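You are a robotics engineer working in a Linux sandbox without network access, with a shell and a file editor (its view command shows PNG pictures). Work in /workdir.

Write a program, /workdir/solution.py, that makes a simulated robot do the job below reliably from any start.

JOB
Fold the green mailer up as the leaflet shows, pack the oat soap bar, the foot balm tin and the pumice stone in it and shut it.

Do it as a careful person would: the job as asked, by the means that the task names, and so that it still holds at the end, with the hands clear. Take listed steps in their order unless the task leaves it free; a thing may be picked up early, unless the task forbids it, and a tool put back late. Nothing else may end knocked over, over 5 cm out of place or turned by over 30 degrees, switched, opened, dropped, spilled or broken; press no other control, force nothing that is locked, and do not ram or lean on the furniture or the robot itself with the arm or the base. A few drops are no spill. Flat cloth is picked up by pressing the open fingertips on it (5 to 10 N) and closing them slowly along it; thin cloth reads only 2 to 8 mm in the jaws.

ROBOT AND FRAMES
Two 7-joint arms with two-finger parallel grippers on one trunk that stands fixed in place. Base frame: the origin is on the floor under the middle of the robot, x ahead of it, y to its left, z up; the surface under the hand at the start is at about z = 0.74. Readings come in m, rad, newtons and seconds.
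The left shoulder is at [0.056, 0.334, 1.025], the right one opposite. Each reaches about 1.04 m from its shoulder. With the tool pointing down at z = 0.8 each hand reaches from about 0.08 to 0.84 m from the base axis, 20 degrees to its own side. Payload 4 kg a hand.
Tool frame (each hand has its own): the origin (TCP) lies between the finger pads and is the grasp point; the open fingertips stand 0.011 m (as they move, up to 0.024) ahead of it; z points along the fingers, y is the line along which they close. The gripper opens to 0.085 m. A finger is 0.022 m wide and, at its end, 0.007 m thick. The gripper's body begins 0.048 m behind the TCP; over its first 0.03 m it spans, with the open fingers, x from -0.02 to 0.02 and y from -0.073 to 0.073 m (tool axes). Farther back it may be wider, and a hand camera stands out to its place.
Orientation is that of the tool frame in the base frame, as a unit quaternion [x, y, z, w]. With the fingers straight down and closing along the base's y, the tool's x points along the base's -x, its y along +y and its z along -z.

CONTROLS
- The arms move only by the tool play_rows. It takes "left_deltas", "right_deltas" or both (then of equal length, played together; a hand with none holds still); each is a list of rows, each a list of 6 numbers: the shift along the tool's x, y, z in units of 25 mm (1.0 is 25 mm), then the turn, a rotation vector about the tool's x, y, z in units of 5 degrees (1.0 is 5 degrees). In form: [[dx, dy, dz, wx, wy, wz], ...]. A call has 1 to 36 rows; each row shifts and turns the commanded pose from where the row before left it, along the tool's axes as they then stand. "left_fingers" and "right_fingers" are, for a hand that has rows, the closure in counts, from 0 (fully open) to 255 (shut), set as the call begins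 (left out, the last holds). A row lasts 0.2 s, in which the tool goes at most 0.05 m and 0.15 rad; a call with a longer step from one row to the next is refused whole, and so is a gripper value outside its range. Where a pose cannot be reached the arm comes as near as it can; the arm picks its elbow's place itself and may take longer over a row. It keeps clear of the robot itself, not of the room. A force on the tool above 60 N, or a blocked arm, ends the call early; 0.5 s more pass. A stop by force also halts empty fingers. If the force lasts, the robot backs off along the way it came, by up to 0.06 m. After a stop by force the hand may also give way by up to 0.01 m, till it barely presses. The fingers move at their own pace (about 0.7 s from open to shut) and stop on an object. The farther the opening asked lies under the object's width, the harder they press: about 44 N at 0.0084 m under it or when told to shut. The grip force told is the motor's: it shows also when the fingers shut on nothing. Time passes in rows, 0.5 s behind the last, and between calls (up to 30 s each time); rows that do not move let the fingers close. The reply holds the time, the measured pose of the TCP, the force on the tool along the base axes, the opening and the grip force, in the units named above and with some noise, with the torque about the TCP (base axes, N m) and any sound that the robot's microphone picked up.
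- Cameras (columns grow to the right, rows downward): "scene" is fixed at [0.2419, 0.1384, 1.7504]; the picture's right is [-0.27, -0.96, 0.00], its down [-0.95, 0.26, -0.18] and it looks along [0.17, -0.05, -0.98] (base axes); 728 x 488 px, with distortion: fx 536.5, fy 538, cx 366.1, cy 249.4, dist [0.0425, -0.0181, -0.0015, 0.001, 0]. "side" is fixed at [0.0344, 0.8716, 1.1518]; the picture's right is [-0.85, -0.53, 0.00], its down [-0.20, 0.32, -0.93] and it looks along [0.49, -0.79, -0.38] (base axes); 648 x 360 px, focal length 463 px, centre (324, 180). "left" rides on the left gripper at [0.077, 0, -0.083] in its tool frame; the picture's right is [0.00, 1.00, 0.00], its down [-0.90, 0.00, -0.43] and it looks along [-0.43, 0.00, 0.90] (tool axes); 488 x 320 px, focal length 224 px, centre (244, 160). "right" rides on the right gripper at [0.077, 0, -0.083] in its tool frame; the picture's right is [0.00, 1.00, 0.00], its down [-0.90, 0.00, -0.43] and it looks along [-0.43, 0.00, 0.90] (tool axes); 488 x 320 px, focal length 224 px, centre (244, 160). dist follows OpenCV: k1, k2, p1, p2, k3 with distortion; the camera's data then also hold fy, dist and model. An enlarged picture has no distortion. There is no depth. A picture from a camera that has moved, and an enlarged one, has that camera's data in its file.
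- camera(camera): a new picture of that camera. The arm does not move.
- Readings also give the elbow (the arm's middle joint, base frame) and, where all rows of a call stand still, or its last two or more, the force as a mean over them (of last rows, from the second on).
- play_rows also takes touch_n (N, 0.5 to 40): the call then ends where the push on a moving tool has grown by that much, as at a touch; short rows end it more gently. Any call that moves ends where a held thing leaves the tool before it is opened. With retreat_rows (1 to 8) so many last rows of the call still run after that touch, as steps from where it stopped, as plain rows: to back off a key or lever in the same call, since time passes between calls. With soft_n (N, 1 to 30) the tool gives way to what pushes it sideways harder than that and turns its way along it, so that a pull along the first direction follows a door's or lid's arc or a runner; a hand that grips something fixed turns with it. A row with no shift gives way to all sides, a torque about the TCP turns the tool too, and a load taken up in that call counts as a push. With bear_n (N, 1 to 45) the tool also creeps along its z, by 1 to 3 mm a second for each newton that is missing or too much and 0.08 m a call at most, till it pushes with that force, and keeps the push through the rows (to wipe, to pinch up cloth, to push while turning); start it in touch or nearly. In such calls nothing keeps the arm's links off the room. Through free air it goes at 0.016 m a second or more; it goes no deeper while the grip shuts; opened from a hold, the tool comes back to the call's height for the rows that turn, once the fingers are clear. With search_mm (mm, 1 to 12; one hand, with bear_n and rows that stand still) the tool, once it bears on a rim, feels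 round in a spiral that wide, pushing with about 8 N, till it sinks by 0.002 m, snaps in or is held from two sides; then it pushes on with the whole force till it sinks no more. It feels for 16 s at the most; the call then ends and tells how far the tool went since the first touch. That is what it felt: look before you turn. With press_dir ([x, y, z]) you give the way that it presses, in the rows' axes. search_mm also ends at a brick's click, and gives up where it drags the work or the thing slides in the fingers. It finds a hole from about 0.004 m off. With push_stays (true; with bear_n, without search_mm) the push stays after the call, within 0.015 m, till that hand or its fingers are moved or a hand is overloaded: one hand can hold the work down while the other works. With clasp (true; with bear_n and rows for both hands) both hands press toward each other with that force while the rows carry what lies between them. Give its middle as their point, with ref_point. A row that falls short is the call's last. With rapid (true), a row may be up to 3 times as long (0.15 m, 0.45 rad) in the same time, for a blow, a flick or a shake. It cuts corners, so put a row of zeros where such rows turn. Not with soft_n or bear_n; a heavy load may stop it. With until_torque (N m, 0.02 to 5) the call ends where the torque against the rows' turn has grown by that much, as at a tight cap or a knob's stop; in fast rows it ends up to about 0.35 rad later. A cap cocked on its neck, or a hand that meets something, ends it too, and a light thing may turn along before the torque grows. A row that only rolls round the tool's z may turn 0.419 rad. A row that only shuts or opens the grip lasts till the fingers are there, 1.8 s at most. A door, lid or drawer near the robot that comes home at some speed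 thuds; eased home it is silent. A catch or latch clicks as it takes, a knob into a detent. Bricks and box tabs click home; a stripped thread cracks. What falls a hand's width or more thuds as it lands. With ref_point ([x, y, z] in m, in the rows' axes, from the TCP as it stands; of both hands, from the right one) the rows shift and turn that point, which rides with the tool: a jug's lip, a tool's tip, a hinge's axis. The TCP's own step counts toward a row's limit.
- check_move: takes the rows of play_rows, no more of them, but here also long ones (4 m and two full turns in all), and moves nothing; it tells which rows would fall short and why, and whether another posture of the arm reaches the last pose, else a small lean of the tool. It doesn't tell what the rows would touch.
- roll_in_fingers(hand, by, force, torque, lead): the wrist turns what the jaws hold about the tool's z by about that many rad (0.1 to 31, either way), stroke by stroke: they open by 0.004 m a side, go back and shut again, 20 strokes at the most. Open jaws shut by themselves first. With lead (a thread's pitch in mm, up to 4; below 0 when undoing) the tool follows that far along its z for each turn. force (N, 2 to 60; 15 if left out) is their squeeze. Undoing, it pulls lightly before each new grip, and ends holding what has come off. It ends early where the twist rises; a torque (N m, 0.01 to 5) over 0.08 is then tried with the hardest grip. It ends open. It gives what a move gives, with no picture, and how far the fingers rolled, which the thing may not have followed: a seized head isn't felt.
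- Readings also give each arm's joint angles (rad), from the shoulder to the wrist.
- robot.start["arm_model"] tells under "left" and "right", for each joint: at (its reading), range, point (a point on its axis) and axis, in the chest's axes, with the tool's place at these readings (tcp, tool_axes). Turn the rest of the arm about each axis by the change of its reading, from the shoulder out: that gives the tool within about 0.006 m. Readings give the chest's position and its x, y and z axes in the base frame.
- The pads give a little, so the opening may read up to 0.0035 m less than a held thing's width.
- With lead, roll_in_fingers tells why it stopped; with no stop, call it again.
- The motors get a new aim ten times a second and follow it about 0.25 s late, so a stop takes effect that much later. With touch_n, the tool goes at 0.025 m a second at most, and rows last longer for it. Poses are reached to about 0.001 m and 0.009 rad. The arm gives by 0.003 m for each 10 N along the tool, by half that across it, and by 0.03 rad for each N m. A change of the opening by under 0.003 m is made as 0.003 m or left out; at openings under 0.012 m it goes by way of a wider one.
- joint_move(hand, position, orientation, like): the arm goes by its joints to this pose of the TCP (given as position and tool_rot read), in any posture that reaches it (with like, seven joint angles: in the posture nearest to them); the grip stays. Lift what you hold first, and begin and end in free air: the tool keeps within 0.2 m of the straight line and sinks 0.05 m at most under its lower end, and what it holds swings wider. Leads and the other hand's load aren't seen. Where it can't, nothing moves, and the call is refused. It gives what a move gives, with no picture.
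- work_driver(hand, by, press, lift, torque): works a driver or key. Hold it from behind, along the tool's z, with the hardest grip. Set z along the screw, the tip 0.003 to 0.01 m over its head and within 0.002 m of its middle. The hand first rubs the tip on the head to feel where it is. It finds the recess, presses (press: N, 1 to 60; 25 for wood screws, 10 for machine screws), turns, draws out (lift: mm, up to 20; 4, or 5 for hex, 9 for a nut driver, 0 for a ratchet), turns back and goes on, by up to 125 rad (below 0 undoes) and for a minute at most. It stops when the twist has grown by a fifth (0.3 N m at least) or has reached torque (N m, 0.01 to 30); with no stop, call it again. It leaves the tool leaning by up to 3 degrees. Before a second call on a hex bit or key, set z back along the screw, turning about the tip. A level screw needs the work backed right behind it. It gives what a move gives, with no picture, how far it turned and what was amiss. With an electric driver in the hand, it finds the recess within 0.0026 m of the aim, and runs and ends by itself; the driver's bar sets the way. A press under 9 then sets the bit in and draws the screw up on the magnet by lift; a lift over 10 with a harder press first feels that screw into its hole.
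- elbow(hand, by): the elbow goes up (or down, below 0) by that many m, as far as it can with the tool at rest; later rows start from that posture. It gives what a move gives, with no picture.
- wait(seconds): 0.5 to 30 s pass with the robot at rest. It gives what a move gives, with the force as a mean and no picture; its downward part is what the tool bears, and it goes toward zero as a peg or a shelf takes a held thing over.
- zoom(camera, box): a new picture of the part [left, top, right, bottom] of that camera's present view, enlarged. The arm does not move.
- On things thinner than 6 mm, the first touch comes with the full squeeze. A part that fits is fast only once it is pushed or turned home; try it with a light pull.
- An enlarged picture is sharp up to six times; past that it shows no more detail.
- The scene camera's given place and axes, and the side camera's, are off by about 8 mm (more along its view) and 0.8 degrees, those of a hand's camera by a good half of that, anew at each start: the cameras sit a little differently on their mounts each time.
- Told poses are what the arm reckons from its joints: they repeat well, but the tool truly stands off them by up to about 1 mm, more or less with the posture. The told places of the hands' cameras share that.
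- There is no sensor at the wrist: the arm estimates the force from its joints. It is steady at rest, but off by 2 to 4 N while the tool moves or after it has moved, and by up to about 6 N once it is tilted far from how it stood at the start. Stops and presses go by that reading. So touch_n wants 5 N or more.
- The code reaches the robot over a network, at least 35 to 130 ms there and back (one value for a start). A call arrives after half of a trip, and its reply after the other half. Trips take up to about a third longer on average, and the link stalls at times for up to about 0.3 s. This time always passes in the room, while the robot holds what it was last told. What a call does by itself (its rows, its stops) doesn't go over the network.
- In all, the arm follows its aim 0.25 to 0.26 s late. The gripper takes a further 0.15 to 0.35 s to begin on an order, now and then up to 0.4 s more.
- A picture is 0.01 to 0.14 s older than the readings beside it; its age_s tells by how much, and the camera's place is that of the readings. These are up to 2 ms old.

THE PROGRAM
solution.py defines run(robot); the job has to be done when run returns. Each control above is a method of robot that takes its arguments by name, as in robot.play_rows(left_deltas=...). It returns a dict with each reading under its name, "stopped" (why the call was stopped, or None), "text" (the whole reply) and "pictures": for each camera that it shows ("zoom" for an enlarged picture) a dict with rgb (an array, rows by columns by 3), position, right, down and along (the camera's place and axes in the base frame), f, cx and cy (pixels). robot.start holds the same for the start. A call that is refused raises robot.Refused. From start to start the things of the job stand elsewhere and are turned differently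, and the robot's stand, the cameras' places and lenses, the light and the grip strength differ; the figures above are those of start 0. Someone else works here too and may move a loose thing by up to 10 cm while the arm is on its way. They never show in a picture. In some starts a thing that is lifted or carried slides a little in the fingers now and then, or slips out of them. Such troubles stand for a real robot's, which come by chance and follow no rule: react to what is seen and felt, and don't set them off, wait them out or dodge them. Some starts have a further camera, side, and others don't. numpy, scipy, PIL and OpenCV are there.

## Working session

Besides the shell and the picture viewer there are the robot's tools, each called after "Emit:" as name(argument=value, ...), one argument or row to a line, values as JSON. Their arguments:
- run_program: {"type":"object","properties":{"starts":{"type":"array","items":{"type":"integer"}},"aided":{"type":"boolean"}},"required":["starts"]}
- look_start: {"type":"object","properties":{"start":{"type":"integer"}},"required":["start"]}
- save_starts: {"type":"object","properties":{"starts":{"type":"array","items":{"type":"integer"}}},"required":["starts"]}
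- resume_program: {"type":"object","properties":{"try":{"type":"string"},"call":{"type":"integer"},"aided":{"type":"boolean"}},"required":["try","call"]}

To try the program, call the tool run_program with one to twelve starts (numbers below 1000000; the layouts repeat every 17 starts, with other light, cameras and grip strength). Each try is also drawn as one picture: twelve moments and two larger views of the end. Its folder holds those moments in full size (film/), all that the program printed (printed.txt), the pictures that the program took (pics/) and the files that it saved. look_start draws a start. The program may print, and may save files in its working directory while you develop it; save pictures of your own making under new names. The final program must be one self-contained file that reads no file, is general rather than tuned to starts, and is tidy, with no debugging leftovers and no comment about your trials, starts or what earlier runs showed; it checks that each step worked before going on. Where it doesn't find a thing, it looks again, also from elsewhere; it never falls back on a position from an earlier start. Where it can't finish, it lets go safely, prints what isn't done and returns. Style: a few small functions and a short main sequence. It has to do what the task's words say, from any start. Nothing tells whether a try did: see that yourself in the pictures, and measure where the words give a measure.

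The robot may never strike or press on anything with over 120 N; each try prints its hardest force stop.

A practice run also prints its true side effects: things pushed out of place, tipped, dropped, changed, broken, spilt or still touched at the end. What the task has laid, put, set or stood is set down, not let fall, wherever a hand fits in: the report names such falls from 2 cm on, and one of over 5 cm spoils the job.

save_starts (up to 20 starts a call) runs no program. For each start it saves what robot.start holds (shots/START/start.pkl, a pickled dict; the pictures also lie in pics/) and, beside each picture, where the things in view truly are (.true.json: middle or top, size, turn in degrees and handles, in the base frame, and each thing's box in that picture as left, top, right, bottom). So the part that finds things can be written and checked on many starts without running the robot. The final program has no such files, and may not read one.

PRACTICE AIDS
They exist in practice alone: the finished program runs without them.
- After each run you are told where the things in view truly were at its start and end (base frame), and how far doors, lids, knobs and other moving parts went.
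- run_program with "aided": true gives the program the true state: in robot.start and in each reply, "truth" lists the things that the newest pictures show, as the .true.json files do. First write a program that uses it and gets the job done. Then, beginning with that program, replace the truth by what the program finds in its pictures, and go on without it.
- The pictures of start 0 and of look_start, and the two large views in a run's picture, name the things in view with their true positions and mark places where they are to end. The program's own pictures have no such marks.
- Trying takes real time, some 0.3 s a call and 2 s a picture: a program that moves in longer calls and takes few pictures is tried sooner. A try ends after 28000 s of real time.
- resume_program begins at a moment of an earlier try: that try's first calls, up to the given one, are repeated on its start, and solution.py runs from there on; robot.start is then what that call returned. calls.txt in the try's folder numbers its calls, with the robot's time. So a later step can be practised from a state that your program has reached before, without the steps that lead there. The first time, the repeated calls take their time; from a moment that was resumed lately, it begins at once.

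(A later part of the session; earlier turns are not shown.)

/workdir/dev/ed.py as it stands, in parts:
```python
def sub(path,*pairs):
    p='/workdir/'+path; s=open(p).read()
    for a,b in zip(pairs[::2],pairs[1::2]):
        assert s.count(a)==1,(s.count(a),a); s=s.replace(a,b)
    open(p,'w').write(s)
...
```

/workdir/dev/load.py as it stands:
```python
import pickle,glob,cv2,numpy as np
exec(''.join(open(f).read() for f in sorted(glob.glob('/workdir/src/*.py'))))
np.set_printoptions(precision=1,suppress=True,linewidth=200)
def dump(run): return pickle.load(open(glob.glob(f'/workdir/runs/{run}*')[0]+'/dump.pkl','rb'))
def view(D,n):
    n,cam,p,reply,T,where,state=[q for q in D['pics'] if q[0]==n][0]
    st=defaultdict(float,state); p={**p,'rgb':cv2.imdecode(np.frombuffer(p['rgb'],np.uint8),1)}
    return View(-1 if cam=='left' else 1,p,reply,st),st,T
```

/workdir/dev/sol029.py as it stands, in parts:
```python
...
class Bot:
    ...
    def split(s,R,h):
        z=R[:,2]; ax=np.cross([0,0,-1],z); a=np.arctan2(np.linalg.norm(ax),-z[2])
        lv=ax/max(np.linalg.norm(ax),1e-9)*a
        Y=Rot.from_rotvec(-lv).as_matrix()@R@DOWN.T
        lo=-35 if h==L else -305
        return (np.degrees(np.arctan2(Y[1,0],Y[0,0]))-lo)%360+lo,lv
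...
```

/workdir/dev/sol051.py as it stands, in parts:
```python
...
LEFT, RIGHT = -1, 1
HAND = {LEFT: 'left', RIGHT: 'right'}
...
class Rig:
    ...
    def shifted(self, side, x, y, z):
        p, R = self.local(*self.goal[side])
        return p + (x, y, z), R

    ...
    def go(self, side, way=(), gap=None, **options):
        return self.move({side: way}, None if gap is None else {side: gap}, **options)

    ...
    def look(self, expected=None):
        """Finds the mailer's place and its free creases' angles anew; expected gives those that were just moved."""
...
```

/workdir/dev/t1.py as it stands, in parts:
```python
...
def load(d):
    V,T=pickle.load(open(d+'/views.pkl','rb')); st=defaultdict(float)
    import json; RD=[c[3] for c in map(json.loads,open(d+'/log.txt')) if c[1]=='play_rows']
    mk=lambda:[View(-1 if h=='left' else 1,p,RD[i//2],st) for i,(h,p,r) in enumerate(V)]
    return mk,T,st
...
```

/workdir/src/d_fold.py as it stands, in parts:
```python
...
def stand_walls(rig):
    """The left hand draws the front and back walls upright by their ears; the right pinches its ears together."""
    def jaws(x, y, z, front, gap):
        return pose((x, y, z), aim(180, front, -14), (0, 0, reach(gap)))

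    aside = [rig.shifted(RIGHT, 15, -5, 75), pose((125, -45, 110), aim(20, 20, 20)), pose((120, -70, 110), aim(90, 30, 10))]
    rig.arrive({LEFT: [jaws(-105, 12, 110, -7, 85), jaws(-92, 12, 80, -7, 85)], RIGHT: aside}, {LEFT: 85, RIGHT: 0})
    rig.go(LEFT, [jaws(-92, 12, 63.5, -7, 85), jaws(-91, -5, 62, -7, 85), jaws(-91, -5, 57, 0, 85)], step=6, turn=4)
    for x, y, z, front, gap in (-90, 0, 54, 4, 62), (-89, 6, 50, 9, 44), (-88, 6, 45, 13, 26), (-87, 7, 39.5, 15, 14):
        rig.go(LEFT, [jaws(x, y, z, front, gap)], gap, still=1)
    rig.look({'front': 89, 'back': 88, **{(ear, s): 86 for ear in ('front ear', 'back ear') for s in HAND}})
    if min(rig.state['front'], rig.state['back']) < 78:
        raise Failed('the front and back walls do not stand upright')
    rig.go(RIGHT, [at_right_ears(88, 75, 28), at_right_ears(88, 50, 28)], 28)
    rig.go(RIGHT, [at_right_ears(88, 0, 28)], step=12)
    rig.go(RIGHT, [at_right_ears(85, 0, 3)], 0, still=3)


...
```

```bash
cd /workdir && cat src/e_pack.py; cat dev/mk.py
```

```text
# ---------------------------------------------------------------- packing

def at_lid(side, x, height, depth, point, tilt=20, yaw=0, angle=0):
    """A hand that comes from its side: a point of it at x, so high up the lid and so deep in front of it."""
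    lid = rot('x', angle)
    R = lid @ rot('z', side * yaw) @ aim(90 - 90 * side, 0, side * (90 - tilt))
    return pose((0, 54.1, 59.4) + lid @ (side * x, -depth, height), R, point)


def hold_lid(rig):
    """The left hand takes the box by its lid and bends that upright, while the right one holds the box down."""
    lean = rig.state['lid']
    grip = lambda x, angle: at_lid(LEFT, x, 67, 0, TIP, angle=angle)
    for _ in range(3):
        rig.arrive({LEFT: [pose((-170, -20, 110), aim(120, 15, -20)), grip(150, lean)]}, {LEFT: 50})
        rig.move({LEFT: [grip(61, lean)], RIGHT: [over_wall(RIGHT, 68)]})
        rig.move({RIGHT: [over_wall(RIGHT, 61)]}, {LEFT: 0}, step=4, still=3)
        if rig.gap(LEFT) > 1.2:
            rig.go(LEFT, [grip(61, angle) for angle in (0, -0.8 * lean, -1.6 * lean, -1.6 * lean, -0.8 * lean, 0)])
            return rig.settle({'lid': 0})
        rig.move({LEFT: [grip(150, lean)], RIGHT: [over_wall(RIGHT, 100)]})
    raise Failed('the lid is not in the fingers')


def floor_under(rig, place):
    """How high over the table a thing lies there, on the tray or beside it."""
    return 4 * (rig.table.to_tray[tuple(cells(place))] == 0)


def holds(rig, thing):
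    return -3.5 < rig.gap(RIGHT) - thing.width < 1.4 and rig.reply['right_gripper_force'] > 5


def lower(rig, way):
    """Lowers the right hand gently; False if it meets something on the way."""
    return rig.go(RIGHT, way, step=15, touch_n=10) or rig.go(RIGHT, way[-1:], step=15, touch_n=10)


def drag(rig, start, end):
    """The shut fingertips press on a thing that lies where it cannot be gripped and slide it along."""
    R = aim(90, 10, 12)
    at = lambda z: pose((*start, z), R, corner_on(R, (0, 0, 1)))
    rig.go(RIGHT, [at(100)], 0, still=1)
    if not rig.go(RIGHT, [at(14)], step=15, touch_n=8):
        rig.go(RIGHT, [rig.shifted(RIGHT, 0, 0, -3), rig.shifted(RIGHT, *np.subtract(end, start), -3)], step=6, still=1)
    rig.go(RIGHT, [rig.shifted(RIGHT, 0, 0, 70)], step=20)


def locate(rig, thing, last):
    """Looks for a thing where it was last seen, then from other places and farther afield."""
    box = np.array([rig.state['x'], rig.state['y']])
    for around, z, spin in ((last, 930, -90), (last, 980, -20), (last, 940, -150), ((last + box) / 2, 1000, -90),
                            (box - (40, 0), 1000, 0), (last, 1050, -60)):
        x, y = (around[:2] + rot('z', spin)[:2, 0] * 25).clip((280, -400), (700, 220))
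        rig.go(RIGHT, [rig.shifted(RIGHT, 0, 0, 20), above(rig, x, y, z, spin)], 85)
        rig.set_elbow(RIGHT)
        found = find_thing(thing, rig.views([RIGHT]), rig.state, around, 240, 4)
        if found is not None:
            return found
    raise Failed(f'the {thing.name} is not found')


def make_room(rig, thing, place, blocked):
    """Slides a bar out of the lane beside the box, or a thing that blocked the fingers away from the tray's rim.
    Returns its new place."""
    at, tray = (rig.local(np.r_[p[:2], TABLE], DOWN)[0][:2] for p in (place, rig.table.tray))
    if thing.side and 88 < at[0] < 155 and abs(at[1]) < 85:
        drag(rig, at, (118, -98))
    elif blocked:
        inward = (tray - at) / max(np.linalg.norm(tray - at), 15)
        drag(rig, at, at + inward * (15 if floor_under(rig, place) else -20))
    else:
        return place
    return locate(rig, thing, place[:2])


def pick(rig, thing, last):
    """Grips a thing across its width and lifts it; returns the place it is taken from."""
    def grip(up, back=0):
        R = rot('z', (place[2] + 160) % 180 - 250) @ aim(90, 14) if thing.side else aim(-90)
        z = TABLE + floor_under(rig, place) + thing.height - thing.grip + up
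        return rig.local(*pose((*place[:2], z), R, (back, 0, reach(thing.width))))

    place, blocked = locate(rig, thing, last), False
    for _ in range(8):
        before = place = make_room(rig, thing, place, blocked)
        rig.go(RIGHT, [grip(85, 40)], 85)
        seen = find_thing(thing, rig.views([RIGHT]), rig.state, before, 150, floor_under(rig, before))
        place, blocked = locate(rig, thing, before[:2]) if seen is None else seen, False
        if np.linalg.norm(place[:2] - before[:2]) > 15:
            continue
        rig.go(RIGHT, [grip(85), grip(40)], thing.width + 18, still=1)
        blocked = not lower(rig, [grip(0)])
        if not blocked:
            rig.go(RIGHT, gap=thing.width - 5, still=4)
            blocked = rig.gap(RIGHT) > thing.width + 1.4
        if holds(rig, thing):
            rig.go(RIGHT, [grip(35)], step=20)
            if holds(rig, thing):
                return place[:2]
        rig.go(RIGHT, gap=thing.width + 18, still=2)
        rig.go(RIGHT, [grip(60)])
    raise Failed(f'the {thing.name} cannot be picked up')


def over_floor(thing, up, dx=0, dy=0):
    """The pose that holds a thing so far from where it is set down: as near to its wall as the fingers allow."""
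    x, y, R = (thing.side * (44 - thing.width / 2), 3, aim(90, 14)) if thing.side else (0, -14, aim(0))
    return pose((x + dx, y + dy, 3 + thing.height - thing.grip + up), R, (0, 0, reach(thing.width)))


def carry(rig, thing):
    aside = 170 - 22 * thing.side
    rig.go(RIGHT, [over_floor(thing, 40, aside + 25, -15), over_floor(thing, 80, aside - 15, -10)])
    if holds(rig, thing):
        rig.go(RIGHT, [over_floor(thing, 80, 0, -5 * abs(thing.side))])


def take_up(rig, thing, place):
    """Slides a thing that has fallen into the box to where the fingers fit beside it, and grips it again."""
    dx, gap = -8 * thing.side, thing.width + (14 if thing.side else 5)
    p, R = over_floor(thing, 0, dx)
    room = (p + R[:, 2] * reach(thing.width))[:2]
    if np.linalg.norm(place - room) > 3:
        drag(rig, place, room)
    rig.go(RIGHT, [over_floor(thing, 80, dx, -5)], gap, still=1)
    lower(rig, [over_floor(thing, 50, dx), over_floor(thing, 1, dx)])
    rig.go(RIGHT, gap=thing.width - 5, still=4)
    if holds(rig, thing):
        rig.go(RIGHT, [over_floor(thing, 12, dx), over_floor(thing, 12)], step=8)
    else:
        rig.go(RIGHT, gap=gap, still=2)


def set_down(rig, thing):
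    """Lowers a thing to the floor and pushes it, if it is a bar, to just short of its wall. False if it was lost."""
    lower(rig, [over_floor(thing, 45)] * int(rig.goal[RIGHT][0][2] > TABLE + 90) + [over_floor(thing, 0.5)])
    held = holds(rig, thing)
    rig.go(RIGHT, gap=thing.width + 4, still=3)
    rig.go(RIGHT, [rig.shifted(RIGHT, 0, -4, 30 if thing.side else 80)], step=15)
    if held and thing.side:
        pusher = lambda x, z: pose((thing.side * x, 3, z), aim(90, 14))
        rig.go(RIGHT, [pusher(29 - thing.width, 34)], 0, still=2)
        rig.go(RIGHT, [pusher(29 - thing.width, 10), pusher(14.5 - thing.side / 2, 10)], step=12, still=2)
        rig.go(RIGHT, [pusher(8, 10), pusher(8, 60)], step=20)
    return held


def look_in(rig):
    rig.go(RIGHT, [rig.shifted(RIGHT, 0, -5, max(0, TABLE + 120 - rig.goal[RIGHT][0][2]))])
    rig.go(RIGHT, [pose((-30, 10, 125), aim(90, 0, 18))], 0)
    return contents(rig.views([RIGHT])[0], rig.state)


def stow(rig, thing, before):
    """Brings a thing to its place in the box, also after it has slipped. Takes and returns the box's contents."""
    last, place = rig.table.tray, None
    for attempt in range(7):
        if place is None:
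            rig.go(RIGHT, [pose((180, -20, 150), aim(90, 0, 18))])
            last = (pick(rig, thing, last) + (rig.state['x'], rig.state['y'] - 120)) / 2
            carry(rig, thing)
        else:
            take_up(rig, thing, place)
        placed = holds(rig, thing) and set_down(rig, thing)
        after = look_in(rig)
        place = newcomer(before, after)
        if place is not None and (attempt > 3 or placed and abs(place[0] - 50 * thing.side) < 9):
            return after
    raise Failed(f'the {thing.name} does not get into the box')


def pack(rig):
    """The two bars go to the side walls, leaving room for the lid's wings; the tin goes between them."""
    inside = look_in(rig)
    for thing in THINGS:
        inside = stow(rig, thing, inside)


# ---------------------------------------------------------------- shutting the lid

WEDGE = {RIGHT: (65, 16), LEFT: (57, 14)}
SLANT = aim(90, 18, 30)


def at_wing(side, x, depth, gap, height=84, angle=0):
    """The front finger's pad at x and so deep in front of the lid, the other finger behind the lid."""
    return at_lid(side, x, height, depth, (11, -side * gap / 2, reach(gap)), 12, 6, angle)


def wedge(side, angle=0):
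    """The jaws hold the lid and its folded wing between them."""
    x, gap = WEDGE[side]
    return at_wing(side, x, gap - 1.8, gap, angle=angle)


def at_tuck(rig, side, x):
    """A hand that comes from its side, the tuck flap's plane between its fingers and their tips at x."""
    lid, flap = rot('x', rig.state['lid']), rot('x', rig.state['lid'] + rig.state['tuck'] - 6)
    return pose((side * x, 54.1, 59.4) + 104.8 * lid[:, 2] + (18 + x / 5) * flap[:, 2], flap @ aim(90 - 90 * side, 0, 78 * side))


def on_tuck(lid, angle, radius, off=0, R=SLANT, x=-55):
    """The shut fingertips on the tuck flap's outside, so far from its crease, for those angles of lid and flap."""
    along, normal = rot('x', lid + angle)[:, 2], rot('x', lid + angle)[:, 1]
    crease = np.array([x, 54.1, 59.4]) + 104.8 * rot('x', lid)[:, 2]
    return pose(crease + radius * along + (1.5 + off) * normal, R, corner_on(R, normal))


def on_lid(angle, off=0):
    lid = rot('x', angle)
    return pose((-10, 54.1, 59.4) + lid @ (0, 1.5 + off, 92), SLANT, corner_on(SLANT, (0, 0, 1)))


def bend_tuck(rig):
    R = aim(0, 10, 15)
    flap = lambda angle, off=0: on_tuck(0, angle, 38, off, R, 0)
    rig.go(RIGHT, [rig.shifted(RIGHT, 0, -10, 90), pose((0, 30, 250), R), pose((0, 80, 245), R), flap(0, 20)], 0)
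    rig.go(RIGHT, [flap(angle) for angle in range(0, 121, 15)], step=12)
    rig.go(RIGHT, [flap(90), flap(65), flap(58, 10), pose((60, 0, 240), R)], step=20)
    rig.go(RIGHT, [pose((170, 30, 200), aim(0, 0, 50))])
    rig.set_elbow(RIGHT, 70)
    rig.look({'lid': 0, 'tuck': 58})
    if rig.state['tuck'] < 35:
        raise Failed('the tuck flap is not bent')


def hold_tuck(rig, side):
    for _ in range(3):
        rig.go(side, [at_tuck(rig, side, 100), at_tuck(rig, side, 15)], step=25)
        rig.go(side, gap=0, still=4)
        if rig.gap(side) > 1.2:
            return
        rig.go(side, [at_tuck(rig, side, 130)])
        rig.arrive({side: [at_tuck(rig, side, 130)]}, {side: 32}, 96 + 20 * side)
    raise Failed('the tuck flap is not in the fingers')


def fold_wing(rig, side):
    """One finger sweeps a wing round its crease, and the jaws squeeze it against the lid."""
    for radius in 33, 38, 38:
        rig.go(side, [at_wing(side, 150, -24, 36)], 36)
        rig.set_elbow(side, 96 + 20 * side)
        rig.go(side, [at_wing(side, 112, -18, 36, 78)])
        sweep = [at_wing(side, 78.7 + radius * cos(a), radius * sin(a) - 8, 36, 78) for a in (0, 20, 40, 60, 80)]
        rig.go(side, sweep + [at_wing(side, 76, 26, 36, 80), at_wing(side, WEDGE[side][0], 21, 36)], step=9)
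        rig.go(side, [wedge(side)], WEDGE[side][1], still=3)
        rig.go(side, [at_wing(side, 72, 20, 26)], 26, still=1)
        rig.go(side, [at_wing(side, 120, 20, 26)], step=15)
        rig.go(side, [at_tuck(rig, side, 120)], 32)
        rig.look({('wing', side): 65})
        if rig.state['wing', side] > 20:
            return rig.settle({('wing', side): 65})
        rig.go(side, [at_wing(side, 150, 20, 26)])
    raise Failed(f'the {HAND[side]} wing is not folded')


def fold_wings(rig):
    """Each wing is folded while the other hand holds the tuck flap; then both hands wedge their wing to the lid."""
    rig.go(LEFT, gap=32, still=2)
    rig.go(LEFT, [at_lid(LEFT, 150, 65, 0, TIP), at_tuck(rig, LEFT, 120)])
    rig.look()
    for side in RIGHT, LEFT:
        hold_tuck(rig, -side)
        fold_wing(rig, side)
        rig.go(-side, gap=26, still=2)
        rig.go(-side, [at_tuck(rig, -side, 130)])
    rig.move({side: [at_wing(side, 120, 19, 26)] for side in HAND}, {LEFT: 26})
    for side in HAND:
        rig.set_elbow(side, 96 + 20 * side)
    rig.look()
    rig.move({side: [at_wing(side, 95, 19, 26)] for side in HAND})
    rig.move({side: [at_wing(side, WEDGE[side][0] + 3, 19, 26)] for side in HAND}, step=8)
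    rig.move({side: [wedge(side)] for side in HAND}, {side: WEDGE[side][1] for side in HAND}, still=3)


def tuck_in(rig):
    """The lid is lowered until the wings are inside the walls, then on with the flap pushed behind the front wall."""
    rig.move({side: [wedge(side, angle) for angle in range(5, 51, 5)] for side in HAND})
    rig.go(RIGHT, [at_wing(RIGHT, 68, 17, 24, angle=50)], 24, still=1)
    rig.go(RIGHT, [at_wing(RIGHT, x, 17, 24, angle=50) for x in (84, 100, 140)], step=14)
    rig.go(RIGHT, [pose((135, -55, 170), SLANT)], 0)
    angles = 54, 58, 62, 65, 68
    for push in 124, 130, 136:
        rig.go(RIGHT, [pose((40, -50, 195), SLANT)])
        rig.set_elbow(RIGHT, 70)
        rig.state.update({'lid': 46, 'tuck': 50, ('wing', RIGHT): 88})
        rig.look()
        rig.go(RIGHT, [on_tuck(50, 45, 38, 25)])
        rig.go(RIGHT, [on_tuck(50, *k) for k in ((55, 38), (70, 37), (85, 35), (100, 32), (push, 28))], step=10)
        rig.move({LEFT: [wedge(LEFT, a) for a in angles], RIGHT: [on_tuck(a, push, 26) for a in angles]})
        held_up = measured(rig.reply, LEFT)[0][2] - rig.goal[LEFT][0][2]
        rig.go(RIGHT, [on_tuck(68, 105, 26, 12), on_tuck(68, 105, -20, 12), pose((30, -40, 150), SLANT)], step=15)
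        rig.state['lid'] = 65
        rig.look({'tuck': 104})
        if held_up < 3 and rig.state['tuck'] > 82:
            return
        rig.go(LEFT, [wedge(LEFT, a) for a in (62, 56, 50)])
    raise Failed('the tuck flap does not go in')


def shut_lid(rig):
    """The right hand takes the lid over from the left one and presses it home."""
    rig.go(RIGHT, [on_lid(68, 15), on_lid(68)], step=15)
    rig.go(LEFT, [at_wing(LEFT, 60, 13, 24, angle=68)], 24, still=1)
    rig.go(LEFT, [at_wing(LEFT, x, 13, 24, angle=68) for x in (84, 100, 140)], step=14)
    rig.settle({('wing', LEFT): 89, ('wing', RIGHT): 89})
    for last in 93, 95, 97:
        rig.go(RIGHT, [on_lid(angle) for angle in (72, 76, 80, 84, 88, last)], step=8, still=1, touch_n=18)
        rig.go(RIGHT, [on_lid(90, 20)], step=10)
        rig.move({LEFT: [at_wing(LEFT, 200, 13, 24, angle=68)], RIGHT: [pose((30, -60, 150), aim(90, 10, 10))]})
        rig.state.update(lid=75, tuck=98)
        rig.look({'lid': 90, 'tuck': 90})
        if rig.state['lid'] > 85 and rig.state['tuck'] > 80:
            return
    raise Failed('the lid does not stay shut with its flap inside')


STEPS = (survey, square_up, raise_back, raise_front, fold_right_ears, fold_left_ears, stand_walls, roll_left_wall,
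         roll_right_wall, finish_box, hold_lid, pack, bend_tuck, fold_wings, tuck_in, shut_lid)


def run(robot):
    rig, undone = Rig(robot), list(STEPS)
    try:
        while undone:
            undone[0](rig)
            undone.pop(0)
        print('The mailer is folded, packed and shut.')
    except (Failed, robot.Refused) as problem:
        print(f'Stopped: {problem}. Not done:', ', '.join(step.__name__.replace('_', ' ') for step in undone))
    try:
        rig.let_go()
    except (Failed, robot.Refused) as problem:
        print(f'The hands are not clear: {problem}')
"""mk.py final | dev [END] | resume RUNDIR BEGIN [END] | exp RUNDIR CALL FILE [BEGIN END]"""
import sys,glob,pickle,base64,zlib,numpy as np
from scipy.spatial.transform import Rotation as Rot
src=''.join(open(f).read() for f in sorted(glob.glob('/workdir/src/*.py'))); a=sys.argv[1:]
if a[0]!='final':
    first,res,begin,end,extra=0,None,'survey','shut_lid',''
    if a[0]=='dev' and len(a)>1: end=a[1]
    if a[0] in('resume','exp'):
        d=glob.glob(f'/workdir/runs/{a[1]}*')[0]; D=pickle.load(open(d+'/dump.pkl','rb')); M=D['marks']
        if a[0]=='resume': begin=a[2]; m=M.get(begin) or M['end']; end=a[3] if len(a)>3 else end
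        else:
            n=int(a[2]); m=dict(max((m for m in M.values() if m['n']<=n),key=lambda m:m['n']))
            if 'snaps' in D: m.update(D['snaps'][n])
            else:
                G=m['goal']=dict(m['goal'])
                for c,name,k,r,_ in D['calls']:
                    for s,h in (-1,'left'),(1,'right'):
                        if m['n']<c<=n:
                            if name=='joint_move' and k['hand']==h: G[s]=(np.array(k['position'])*1000,Rot.from_quat(k['orientation']).as_matrix())
                            for x in k.get(h+'_deltas',[]): x=np.array(x); p,R=G[s]; G[s]=(p+R@x[:3]*25,R@Rot.from_rotvec(np.radians(x[3:]*5)).as_matrix())
                for l in D['looks']:
                    if m['n']<l[0]<=n: m['state']=l[4]; m['springy']=l[1][1]|set(l[2] or ())
            m['n']=n; extra='\n'+open(a[3]).read(); begin='experiment'
            extra+=f'\nSTEPS=(experiment,)+STEPS[[s.__name__ for s in STEPS].index({a[4] if len(a)>4 else "survey"!r}):]\n'; end=a[5] if len(a)>5 else 'experiment'
        first=m['n']; res=base64.b64encode(zlib.compress(pickle.dumps(m))).decode(); print(d.split('/')[-1],'call',first)
    if a[0]=='raw':
        first=int(a[1]); extra='\n'+open(a[2]).read()+f'\nSTEPS=(experiment,)+STEPS[[s.__name__ for s in STEPS].index({a[3]!r}):]\n'; begin='experiment'; end=a[4]
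    src+=open('/workdir/dev/layer.py').read()+extra+f'\nFIRST,RESUME,BEGIN,END={first},{res!r},{begin!r},{end!r}\n'
open('/workdir/solution.py','w').write(src); compile(src,'solution.py','exec')
```

```bash
cd /workdir && cat dev/x.py; echo ------; cat dev/layer.py; echo -----; cat dev/stand.py; echo ----; cat dev/lw.sh dev/fb.py dev/sum.py; cat dev/ed.py; ls runs | tail -20
```

```text
def experiment(rig):
    for _ in range(7):
        rig.go(LEFT, [rig.shifted(LEFT, 0, 0, 1.2)], still=1)
        rig.look()
------


# ================= dev layer (not part of the final program)
import pickle, base64, zlib, sys, time, traceback
np.set_printoptions(precision=1, suppress=True, linewidth=200)
NAMES = {'front wall': 'front', 'back wall': 'back', 'lid': 'lid', 'tuck flap': 'tuck'}
for _s, _h in HAND.items():
    NAMES.update({f'{_h} {a}': (b, _s) for a, b in (('front ear', 'front ear'), ('back ear', 'back ear'), ('outer wall', 'outer'), ('wall top', 'top'), ('inner wall', 'inner'), ('lid wing', 'wing'))})
def short(k): return k if isinstance(k, str) else 'LR'[k[1] > 0] + {'front ear': 'fe', 'back ear': 'be', 'outer': 'o', 'top': 't', 'inner': 'i', 'wing': 'w'}[k[0]]
class Spy:
    def __init__(s, robot):
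        s.robot, s.start, s.Refused = robot, robot.start, robot.Refused
        s.n, s.out, s.looks, s.marks, s.pics, s.T, s.fresh, s.calls = FIRST, [], [], {}, [], {}, {}, []
        s.snaps = {}; s.rig = None; s.note(robot.start)
    def snap(s): s.snaps[s.n] = dict(goal=dict(s.rig.goal), state=dict(s.rig.state), springy=set(s.rig.springy))
    def note(s, r):
        s.fresh = {t['name'].replace('green mailer ', ''): t for t in r.get('truth') or []}; s.T.update(s.fresh)
    def angles(s): return ' '.join(f"{short(NAMES[n])}={t['now']:.0f}" for n, t in sorted(s.fresh.items()) if n in NAMES and abs(t['now']) > .9)
    def box(s):
        t = s.fresh.get('green mailer')
        return f"box {t['centre'][0]*1000:.0f},{t['centre'][1]*1000:.0f},{t['yaw']:.0f}" + (f" TILT{t['tilt']}" if t['tilt'] > 1 else '') if t else ''
    def __getattr__(s, name):
        def call(**k):
            s.snap(); s.n += 1; r = getattr(s.robot, name)(**k); s.note(r)
            f = sys._getframe(1)
            while f.f_code.co_name in ('call', 'play', 'move', 'go', 'arrive', 'posture', '<listcomp>', 'views', 'look', '_look', 'set_elbow'): f = f.f_back
            where = f'{f.f_code.co_name}:{f.f_lineno}'
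            if name == 'camera':
                p = r['pictures'][k['camera']]
                s.pics.append((s.n, k['camera'], {**p, 'rgb': cv2.imencode('.png', p['rgb'])[1].tobytes()}, {q: v for q, v in s.rig.reply.items() if q.startswith(('left_', 'right_'))}, dict(s.T), where, dict(s.rig.state)))
            else:
                o = f"[{s.n}] {r['t']:.0f}s {where}" + ' ELBOW' * (name == 'elbow')
                for side, h in HAND.items():
                    if h + '_deltas' in k or k.get('hand') == h:
                        p, R = s.rig.local(*measured(r, side)); g = r[h + '_finger_gap'] * 1000
                        o += f" |{h[0]} {(p + R[:, 2] * reach(min(g, 85))).round().astype(int).tolist()} F{(box_frame(s.rig.state)[1].T @ r[h + '_force']).round().astype(int).tolist()} g{g:.0f}/{r[h + '_gripper_force']:.0f}"
                s.out.append(o.replace(', ', ',') + ' | ' + s.box() + ' ' + s.angles())
                s.calls.append((s.n, name, k, {q: v for q, v in r.items() if q.startswith(('left_', 'right_'))}, r.get('truth')))
                for l in r['text'].split('\n'):
                    if not l.startswith(('t:', 'left_', 'right_', 'chest', 'left joints allow', 'right joints allow', 'stops so far')): s.out.append('    > ' + l[:220])
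            return r
        return call
_look, _fit, _find = Rig.look, fit, find_thing
SHARE = [0]
def fit(*a, **k):
    st, q = _fit(*a, **k); st['share'] = q; return st, q
def look(self, expected=None, sides=HAND):
    spy = self.robot; before = dict(self.state), set(self.springy); t0 = time.process_time()
    try: return _look(self, expected)
    finally:
        t = spy.T.get('green mailer'); st = self.state
        spy.looks.append((spy.n, before, expected, list(sides), dict(st)))
        e = ''
        if t:
            d = rot('z', -st['yaw'])[:2, :2] @ (np.array([st['x'], st['y']]) - np.array(t['centre'][:2]) * 1000)
            e = f"err {d[0]:.1f},{d[1]:.1f},{st['yaw'] - t['yaw']:.1f} "
        truth = {NAMES[n]: v['now'] for n, v in spy.T.items() if n in NAMES}
        spy.out.append(f"   LOOK[{spy.n}] {e}q{st['share']:.2f} {time.process_time() - t0:.1f}s " + ' '.join(sorted(f"{short(k)}={st[k]:.0f}/{truth.get(k, -1):.0f}" for k in self.springy)))
Rig.look = look
_new = newcomer
def newcomer(before, after):
    f = _new(before, after); b = SPY.T.get('green mailer'); o = ''
    for th in THINGS:
        t = SPY.T.get(th.name)
        if t and b:
            c = rot('z', -b['yaw']) @ (1000 * np.array(t['centre']) - (1000 * b['centre'][0], 1000 * b['centre'][1], 740))
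            if abs(c[0]) < 220: o += f" {th.name[:4]}{c.round().astype(int).tolist()}y{(t['yaw'] - b['yaw']) % 180:.0f}t{t['tilt']}"
    SPY.out.append(f"   NEW[{SPY.n}] {f}{o}"); return f
def find_thing(thing, views, state, around, radius, floor):
    name = thing.name; f = _find(thing, views, state, around, radius, floor); t = SPY.T.get(name)
    SPY.out.append(f"   FIND[{SPY.n}] {name} {f} " + (f"true {np.array(t['centre']) * 1000} {t['yaw']} tilt{t['tilt']}" if t else '')); return f
def run(robot):
    global SPY
    spy = SPY = Spy(robot); rig = spy.rig = Rig(spy); names = [s.__name__ for s in STEPS]
    if RESUME:
        m = pickle.loads(zlib.decompress(base64.b64decode(RESUME)))
        rig.goal, rig.state, rig.springy = m['goal'], defaultdict(float, m['state']), m['springy']
        rig.clicks = 4
        if m['table']: rig.table = Table.__new__(Table); rig.table.__dict__.update(m['table'])
    result = 'DONE'
    try:
        for step in STEPS[names.index(BEGIN):names.index(END) + 1]:
            spy.marks[step.__name__] = dict(n=spy.n, goal=dict(rig.goal), state=dict(rig.state), springy=set(rig.springy), table=rig.table and dict(rig.table.__dict__))
            spy.out.append('== ' + step.__name__); step(rig)
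        if END == 'shut_lid': rig.let_go()
        spy.marks['end'] = dict(n=spy.n, goal=dict(rig.goal), state=dict(rig.state), springy=set(rig.springy), table=rig.table and dict(rig.table.__dict__))
    except (Failed, robot.Refused) as problem: result = f'FAILED in {step.__name__} at call {spy.n}: {problem}'
    except Exception: result = 'CRASH ' + traceback.format_exc()[-700:]
    print(result); spy.out.append(result)
    if 'dry' not in robot.start:
        spy.snap(); open('log.txt', 'w').write('\n'.join(spy.out) + '\n')
        pickle.dump(dict(looks=spy.looks, marks=spy.marks, pics=spy.pics, calls=spy.calls, snaps=spy.snaps), open('dump.pkl', 'wb'))
-----
import sys
exec(open('/workdir/dev/load.py').read())
for run in sys.argv[1:]:
  for d in sorted(glob.glob(f'/workdir/runs/{run}*')):
    try: D=pickle.load(open(d+'/dump.pkl','rb')); a=D['marks']['stand_walls']['n']; b=D['marks']['roll_left_wall']['n']; e=D['marks']['roll_right_wall']['n']
    except Exception: continue
    if 'calls' not in D: continue
    cur={}; o=d.split('/')[-1].replace('start','').ljust(8); st=defaultdict(float,D['marks']['roll_left_wall']['state'])
    for n,name,k,r,T in D['calls']:
        for t in T or []:
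            if 'now' in t: cur[t['name'].replace('green mailer ','')]=t['now']
        if n==b-5:
            p,R=measured(r,LEFT); org,B=box_frame(st); q=B.T@(p+R[:,2]*reach(14)-org)
            o+=f" jaw {q.round(1)} F{r['left_force'][2]:4.1f} x{st['x']:.0f}"
        if n in (b-5,b,b+6,b+13): o+=f" | f{cur['front wall']:.1f} b{cur['back wall']:.1f}"
    print(o,f"lid {cur['lid']:.0f}")
----
#!/bin/bash
# terse log of the newest run with wall angles
d=$(ls -d /workdir/runs/* | tail -1); echo $d
grep -v -e ELBOW -e LOOK $d/log.txt | grep -e pinch -e seat -e '>' -e '==' -e finish -e press_top -e FAIL -e DONE -e CRASH -e experiment | sed -E 's/ [a-z_]+:([0-9]+) / /; s/^\[([0-9]+)\] [0-9]+s/\1/; s/ \| box [-0-9,]+/ |/; s/ (L|R)(fe|be|w)=[0-9]+//g; s/ (lid|tuck)=-?[0-9]+//g' | cut -c1-${W:-130}
exec(open('/workdir/dev/load.py').read())
D=pickle.load(open(sorted(glob.glob('/workdir/runs/*'))[-1]+'/dump.pkl','rb')); cur={}
L={l[0]:l[4] for l in D['looks']}; P={q[0]:q[4] for q in D['pics']}
for n,name,k,r,T in D['calls']:
    st=defaultdict(float,D['snaps'][n-1]['state']); org,B=box_frame(st)
    for t in T or []: cur[t['name'].replace('green mailer ','')]=t
    cur.update(P.get(n+2,{})); g=lambda k:cur[k]['now'] if k in cur else -99
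    p,R=measured(r,LEFT); q=B.T@(p+R[:,2]*reach(1000*r['left_finger_gap'])-org)
    print(n,q.round(1),f"g{1000*r['left_finger_gap']:.0f} F{r['left_force'][2]:.1f} f{g('front wall'):.1f} b{g('back wall'):.1f} lid{g('lid'):.1f} w{g('left lid wing'):.1f}",*([f"est {L[n+2]['front']:.1f} {L[n+2]['back']:.1f}"] if n+2 in L else []))
import sys,glob,re
for d in sorted(sum((glob.glob(f'/workdir/runs/{a}*') for a in sys.argv[1:]),[])):
    try: L=open(d+'/log.txt').read().split('\n')
    except Exception: continue
    o=[];step=None;notes=[]
    for l in L:
        if l.startswith('=='): step=[l[3:],0,0]; o.append(step)
        elif l.startswith('['):
            n=l[1:l.index(']')]
            if 'ELBOW' not in l: step[1]+=1
            for f in re.findall(r'F\[(.*?)\]',l): step[2]=max(step[2],sum(int(x)**2 for x in f.split(','))**.5)
        elif 'LOOK' in l:
            m=re.search(r'LOOK\[(\d+)\] (?:err (\S+),(\S+),(\S+) )?q(\S+) (\S+)s',l)
            e=[abs(float(x or 0)) for x in m.groups()[1:4]]
            if max(e[:2])>3 or e[2]>1.6 or float(m[5])<.65 or float(m[6])>1: notes.append(m[0][4:])
        elif 'FIND' in l:
            m=re.search(r'FIND\[(\d+)\] (\w+).*?(\[.*?\]|None)(?: true (\[.*?\]) (\S+) tilt(\d+))?',l)
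            if m[3]=='None': notes.append(f'[{m[1]}]{m[2]}:None')
            elif m[4]:
                a,b=([float(x) for x in k[1:-1].split()] for k in(m[3],m[4])); t=(a[2]-float(m[5])+90)%180-90 if m[2]!='foot' else 0
                if max(abs(a[0]-b[0]),abs(a[1]-b[1]))>2.5 or abs(t)>3: notes.append(f'[{m[1]}]{m[2]}:{a[0]-b[0]:.0f},{a[1]-b[1]:.0f},{t:.0f}')
        elif l.startswith('    >') and 'click' not in l: notes.append(f'[{n}]'+('reach' if 'reach' in l else 'left-tool' if 'left the tool' in l else l[6:60]))
    print(d.split('/')[-1],' '.join(f"{''.join(w[0] for w in s.split('_')) if '_' in s else s[:4]}{c}/{f:.0f}" for s,c,f in o),'|',[l for l in L if l][-1][:100]); print('    ','; '.join(notes))
def sub(path,*pairs):
    p='/workdir/'+path; s=open(p).read()
    for a,b in zip(pairs[::2],pairs[1::2]):
        assert s.count(a)==1,(s.count(a),a); s=s.replace(a,b)
    open(p,'w').write(s)
def between(path,start,end,new):
    p='/workdir/'+path; s=open(p).read(); assert s.count(start)==1,(s.count(start),start); i=s.index(start); j=s.index(end,i+1) if end else len(s)
    open(p,'w').write(s[:i]+new+s[j:])
053_start121
054_start121
055_start121
056_start122
057_start114
058_start115
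059_start105
060_start105
061_start105
062_start121
063_start121
064_start121
064_start122
064_start129
064_start130
064_start131
064_start132
064_start133
064_start134
065_start129
```

```bash
cd /workdir && python3 dev/stand.py 064 2>&1 | cut -c1-220 | head -40
```

```text
064_121  jaw [-87.8   7.5  43.3] F 6.3 x444 | f89.1 b88.6 | f88.8 b88.6 | f88.7 b88.0 | f88.7 b88.0 lid 91
064_122  jaw [-87.5   7.   43.9] F 5.6 x521 | f88.4 b89.1 | f88.3 b89.1 | f88.3 b89.1 | f88.2 b89.0 lid 90
064_130  jaw [-87.2   7.7  42. ] F10.1 x440 | f91.6 b89.5 | f91.7 b89.5 | f91.6 b89.5 | f89.6 b89.1 lid 90
064_131  jaw [-87.8   7.2  43.3] F 6.5 x441 | f86.0 b87.4 | f86.6 b87.4 | f86.6 b88.4 | f86.6 b88.4 lid 91
064_132  jaw [-87.    7.5  42.8] F 6.3 x466 | f90.7 b88.7 | f90.5 b88.7 | f90.5 b88.3 | f89.9 b88.1 lid 90
064_133  jaw [-88.2   8.   42.5] F 7.0 x451 | f89.8 b87.7 | f89.5 b87.7 | f89.5 b87.4 | f89.4 b87.4 lid 90
064_134  jaw [-88.3   7.8  43.3] F 6.2 x473 | f91.9 b84.9 | f92.1 b84.9 | f92.0 b85.1 | f91.1 b84.7 lid -0
```

```bash
cd /workdir && cat > dev/standest.py <<'E'
import sys
exec(open('/workdir/dev/load.py').read())
rows=[]
for d in sorted(glob.glob('/workdir/runs/0[3-9]*')):
    try: L=open(d+'/log.txt').read()
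    except Exception: continue
    if '== survey' not in L or '== stand_walls' not in L: continue
    D=pickle.load(open(d+'/dump.pkl','rb')); a=D['marks']['stand_walls']['n']
    ls=[l for l in D['looks'] if l[0]>a and l[2] and 'front' in l[2] and 'back' in l[2]]
    if not ls: continue
    l=ls[0]; T=[q[4] for q in D['pics'] if q[0]==l[0]][0]
    f,b=T['front wall']['now'],T['back wall']['now']
    print(d.split('/')[-1].replace('start',''),f"f {l[4]['front']:.1f}/{f:.1f} b {l[4]['back']:.1f}/{b:.1f} lid {l[4]['lid']:.1f}/{T['lid']['now']:.1f}", L.strip().split('\n')[-1][:30])
    rows.append((l[4]['front']-f,l[4]['back']-b))
print(np.mean(rows,0),np.std(rows,0))
E
python3 dev/standest.py
```

```text
031_0 f 88.6/88.3 b 84.6/86.1 lid 6.6/4.5 FAILED in roll_left_wall at ca
031_3 f 92.3/92.5 b 87.5/89.0 lid 8.0/5.9 FAILED in roll_left_wall at ca
031_9 f 93.9/91.9 b 82.7/85.8 lid 14.9/10.1 FAILED in stand_walls at call 
037_1 f 93.7/91.7 b 84.7/87.4 lid 2.6/-0.1 DONE
037_13 f 94.3/92.5 b 85.4/88.4 lid 8.1/3.6 FAILED in fold_wings at call 2
037_3 f 90.9/90.5 b 84.8/86.2 lid 4.0/2.0 DONE
037_4 f 91.8/91.1 b 86.0/88.4 lid 9.3/5.7 FAILED in fold_wings at call 2
037_9 f 91.7/90.0 b 81.4/83.9 lid 11.8/7.2 DONE
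038_19 f 92.2/91.1 b 85.1/87.4 lid 7.2/3.5 FAILED in shut_lid at call 291
038_22 f 92.8/92.5 b 85.0/87.9 lid 6.6/2.4 FAILED in shut_lid at call 308
038_23 f 93.0/92.5 b 86.8/88.1 lid 7.9/6.6 FAILED in fold_wings at call 2
038_24 f 91.2/91.0 b 85.3/87.7 lid 9.7/2.7 FAILED in shut_lid at call 302
038_25 f 93.4/92.5 b 82.7/87.6 lid 16.4/9.1 FAILED in shut_lid at call 305
038_27 f 89.1/89.8 b 86.7/87.5 lid 3.6/2.3 FAILED in shut_lid at call 334
039_11 f 90.8/89.4 b 85.9/88.3 lid 5.2/1.4 DONE
039_14 f 92.0/91.4 b 86.2/88.7 lid 5.3/1.9 FAILED in finish_box at call 1
039_15 f 91.6/90.7 b 84.4/86.7 lid 7.9/3.2 DONE
039_16 f 89.5/88.5 b 85.8/87.8 lid 4.9/1.5 DONE
039_19 f 91.0/89.8 b 84.4/86.7 lid 5.0/1.5 DONE
039_23 f 90.8/90.7 b 86.1/87.8 lid 10.4/8.3 DONE
039_25 f 91.8/91.4 b 85.0/88.0 lid 10.4/5.2 DONE
039_27 f 88.6/89.4 b 87.2/87.7 lid 3.1/1.3 DONE
040_0 f 88.0/87.9 b 86.2/87.5 lid 5.7/4.4 DONE
040_14 f 92.2/91.1 b 86.2/89.1 lid 5.5/1.1 FAILED in finish_box at call 1
040_2 f 89.2/87.8 b 85.4/87.8 lid 5.9/1.9 DONE
040_3 f 91.3/91.4 b 84.7/85.5 lid 9.0/7.2 FAILED in shut_lid at call 406
040_7 f 91.8/91.2 b 86.6/89.3 lid 6.4/1.5 FAILED in pack at call 301: th
040_8 f 90.5/90.6 b 85.1/86.7 lid 4.2/1.7 FAILED in pack at call 222: th
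042_103 f 91.5/90.0 b 84.0/87.0 lid 13.9/9.4 DONE
042_105 f 85.0/85.1 b 80.6/82.7 lid 12.0/9.3 FAILED in pack at call 210: th
049_111 f 91.2/89.8 b 86.6/89.2 lid 1.2/-0.2 DONE
049_112 f 92.7/92.6 b 89.1/90.0 lid 3.5/2.4 DONE
049_113 f 91.6/91.7 b 88.9/88.9 lid 3.1/2.7 DONE
049_114 f 89.6/91.1 b 85.8/86.8 lid 1.0/0.1 DONE
049_115 f 94.1/92.6 b 84.4/87.3 lid 3.1/1.4 FAILED in shut_lid at call 322
049_116 f 93.1/92.5 b 85.0/86.4 lid 1.9/1.1 DONE
049_117 f 90.6/90.0 b 87.4/88.2 lid 1.4/1.2 DONE
049_118 f 89.2/89.5 b 86.8/87.6 lid 0.9/-0.0 DONE
064_121 f 89.9/89.1 b 88.1/88.5 lid 0.9/0.1 DONE
064_122 f 87.8/88.4 b 88.3/89.1 lid 1.2/0.1 DONE
064_129 f 91.1/90.1 b 91.3/92.6 lid 2.0/0.3 FAILED in roll_left_wall at ca
064_130 f 91.7/91.6 b 87.9/89.5 lid 1.7/0.1 DONE
064_131 f 85.8/86.2 b 87.1/87.9 lid 3.2/1.8 DONE
064_132 f 90.4/90.7 b 88.2/88.7 lid 2.0/1.5 DONE
064_133 f 90.7/89.8 b 86.1/87.6 lid 1.4/-0.0 DONE
064_134 f 93.9/91.9 b 82.8/84.9 lid 1.9/-0.1 FAILED in pack at call 290: th
[ 0.6 -1.9] [0.8 1. ]
```

```bash
cd /workdir && python3 - <<'E'
exec(open('dev/ed.py').read())
sub('src/d_fold.py',"""for s in HAND}})
    if min(rig.state['front'], rig.state['back']) < 78:""","""for s in HAND}})
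    for _ in range(5):
        if rig.state['back'] > 88.5:  # drawn past upright, it would be in the way of the side wall
            rig.go(LEFT, [rig.shifted(LEFT, 0, 0, 1.2)], still=1)
            rig.look()
    if min(rig.state['front'], rig.state['back']) < 78:""")
E
python3 dev/mk.py resume 064_start129 stand_walls finish_box
```

```text
064_start129 call 102
```

Emit:
resume_program(
  try="064_start129",
  call=102,
  aided=true,
)

```text
start 129: the program ran to its end; ended at 289 s after 89 calls; force stops 0; side effects: none; picture: runs/066_start129/film.png
truly, at the start (base frame, m): green mailer middle [0.488, 0.269, 0.741], turned -62.0 degrees; oat soap bar middle [0.441, -0.127, 0.755], turned -91.0 degrees; green mailer inside top [0.492, 0.271, 0.743], turned -62.0 degrees; foot balm tin middle [0.519, -0.128, 0.754], turned -91.0 degrees; pumice stone middle [0.597, -0.129, 0.755], turned -91.0 degrees; gift tray middle [0.519, -0.128, 0.746], turned -91.0 degrees; green mailer left back ear middle [0.509, 0.404, 0.741], turned to 0.0 degrees (shut 90.0, open 0.0); green mailer left outer wall middle [0.433, 0.373, 0.741], turned to -0.0 degrees (shut 90.0, open 0.0); green mailer back wall middle [0.562, 0.309, 0.741], turned to -0.0 degrees (shut 90.0, open 0.0); green mailer left wall top middle [0.417, 0.401, 0.741], turned to 0.0 degrees (shut 90.0, open 0.0); green mailer left inner wall middle [0.402, 0.429, 0.741], turned to 0.0 degrees (shut 90.0, open 0.0); green mailer left lid wing middle [0.587, 0.434, 0.741], turned to 0.0 degrees (shut 90.0, open 0.0); green mailer left front ear middle [0.365, 0.326, 0.741], turned to -0.0 degrees (shut 90.0, open 0.0); green mailer front wall middle [0.416, 0.23, 0.741],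 turned to 0.0 degrees (shut 90.0, open 0.0); green mailer lid middle [0.633, 0.347, 0.741], turned to -0.0 degrees (shut 90.0, open 0.0); green mailer right back ear middle [0.612, 0.212, 0.741], turned to 0.0 degrees (shut 90.0, open 0.0)
truly, at the end (base frame, m): green mailer middle [0.464, 0.21, 0.741], turned -90.0 degrees; oat soap bar middle [0.441, -0.127, 0.755], turned -91.0 degrees; green mailer inside top [0.468, 0.21, 0.743], turned -90.0 degrees; foot balm tin middle [0.519, -0.128, 0.754], turned -91.0 degrees; pumice stone middle [0.597, -0.129, 0.755], turned -91.0 degrees; green mailer right lid wing middle [0.52, 0.112, 0.853], turned to 0.0 degrees (shut 90.0, open 0.0); green mailer left wall top middle [0.464, 0.295, 0.799], turned to 92.7 degrees (shut 90.0, open 0.0); green mailer left lid wing middle [0.519, 0.308, 0.853], turned to -1.4 degrees (shut 90.0, open 0.0); green mailer right wall top middle [0.465, 0.124, 0.799], turned to 93.0 degrees (shut 90.0, open 0.0); green mailer left inner wall middle [0.464, 0.291, 0.771], turned to 86.5 degrees (shut 90.0, open 0.0); green mailer left outer wall middle [0.464, 0.298, 0.771], turned to 89.5 degrees (shut 90.0, open 0.0); green mailer right outer wall middle [0.465, 0.121, 0.771], turned to 89.5 degrees (shut 90.0, open 0.0); green mailer right inner wall middle [0.465, 0.128, 0.771], turned to 86.3 degrees (shut 90.0, open 0.0); green mailer left front ear middle [0.433, 0.294, 0.769], turned to 89.5 degrees (shut 90.0, open 0.0); green mailer right front ear middle [0.434, 0.124, 0.769], turned to 89.5 degrees (shut 90.0, open 0.0); green mailer left back ear middle [0.494, 0.295, 0.769], turned to 89.5 degrees (shut 90.0, open 0.0)
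truly, parts that move: green mailer left back ear turns from 90 (shut) to 0 (open) degrees: 0 at the start, 0 to 165.2 on the way, 89.5 at the end; green mailer left outer wall turns from 90 (shut) to 0 (open) degrees: -0 at the start, -0 to 90.4 on the way, 89.5 at the end; green mailer back wall turns from 90 (shut) to 0 (open) degrees: -0 at the start, -0 to 92.6 on the way, 88.6 at the end; green mailer left wall top turns from 90 (shut) to 0 (open) degrees: 0 at the start, 0 to 99.3 on the way, 92.7 at the end; green mailer left inner wall turns from 90 (shut) to 0 (open) degrees: 0 at the start, 0 to 103.9 on the way, 86.5 at the end; green mailer left lid wing turns from 90 (shut) to 0 (open) degrees: 0 at the start, -1.5 to 0 on the way, -1.4 at the end; green mailer left front ear turns from 90 (shut) to 0 (open) degrees: -0 at the start, -0 to 163 on the way, 89.5 at the end; green mailer front wall turns from 90 (shut) to 0 (open) degrees: 0 at the start, 0 to 90.7 on the way, 89 at the end
DONE
```

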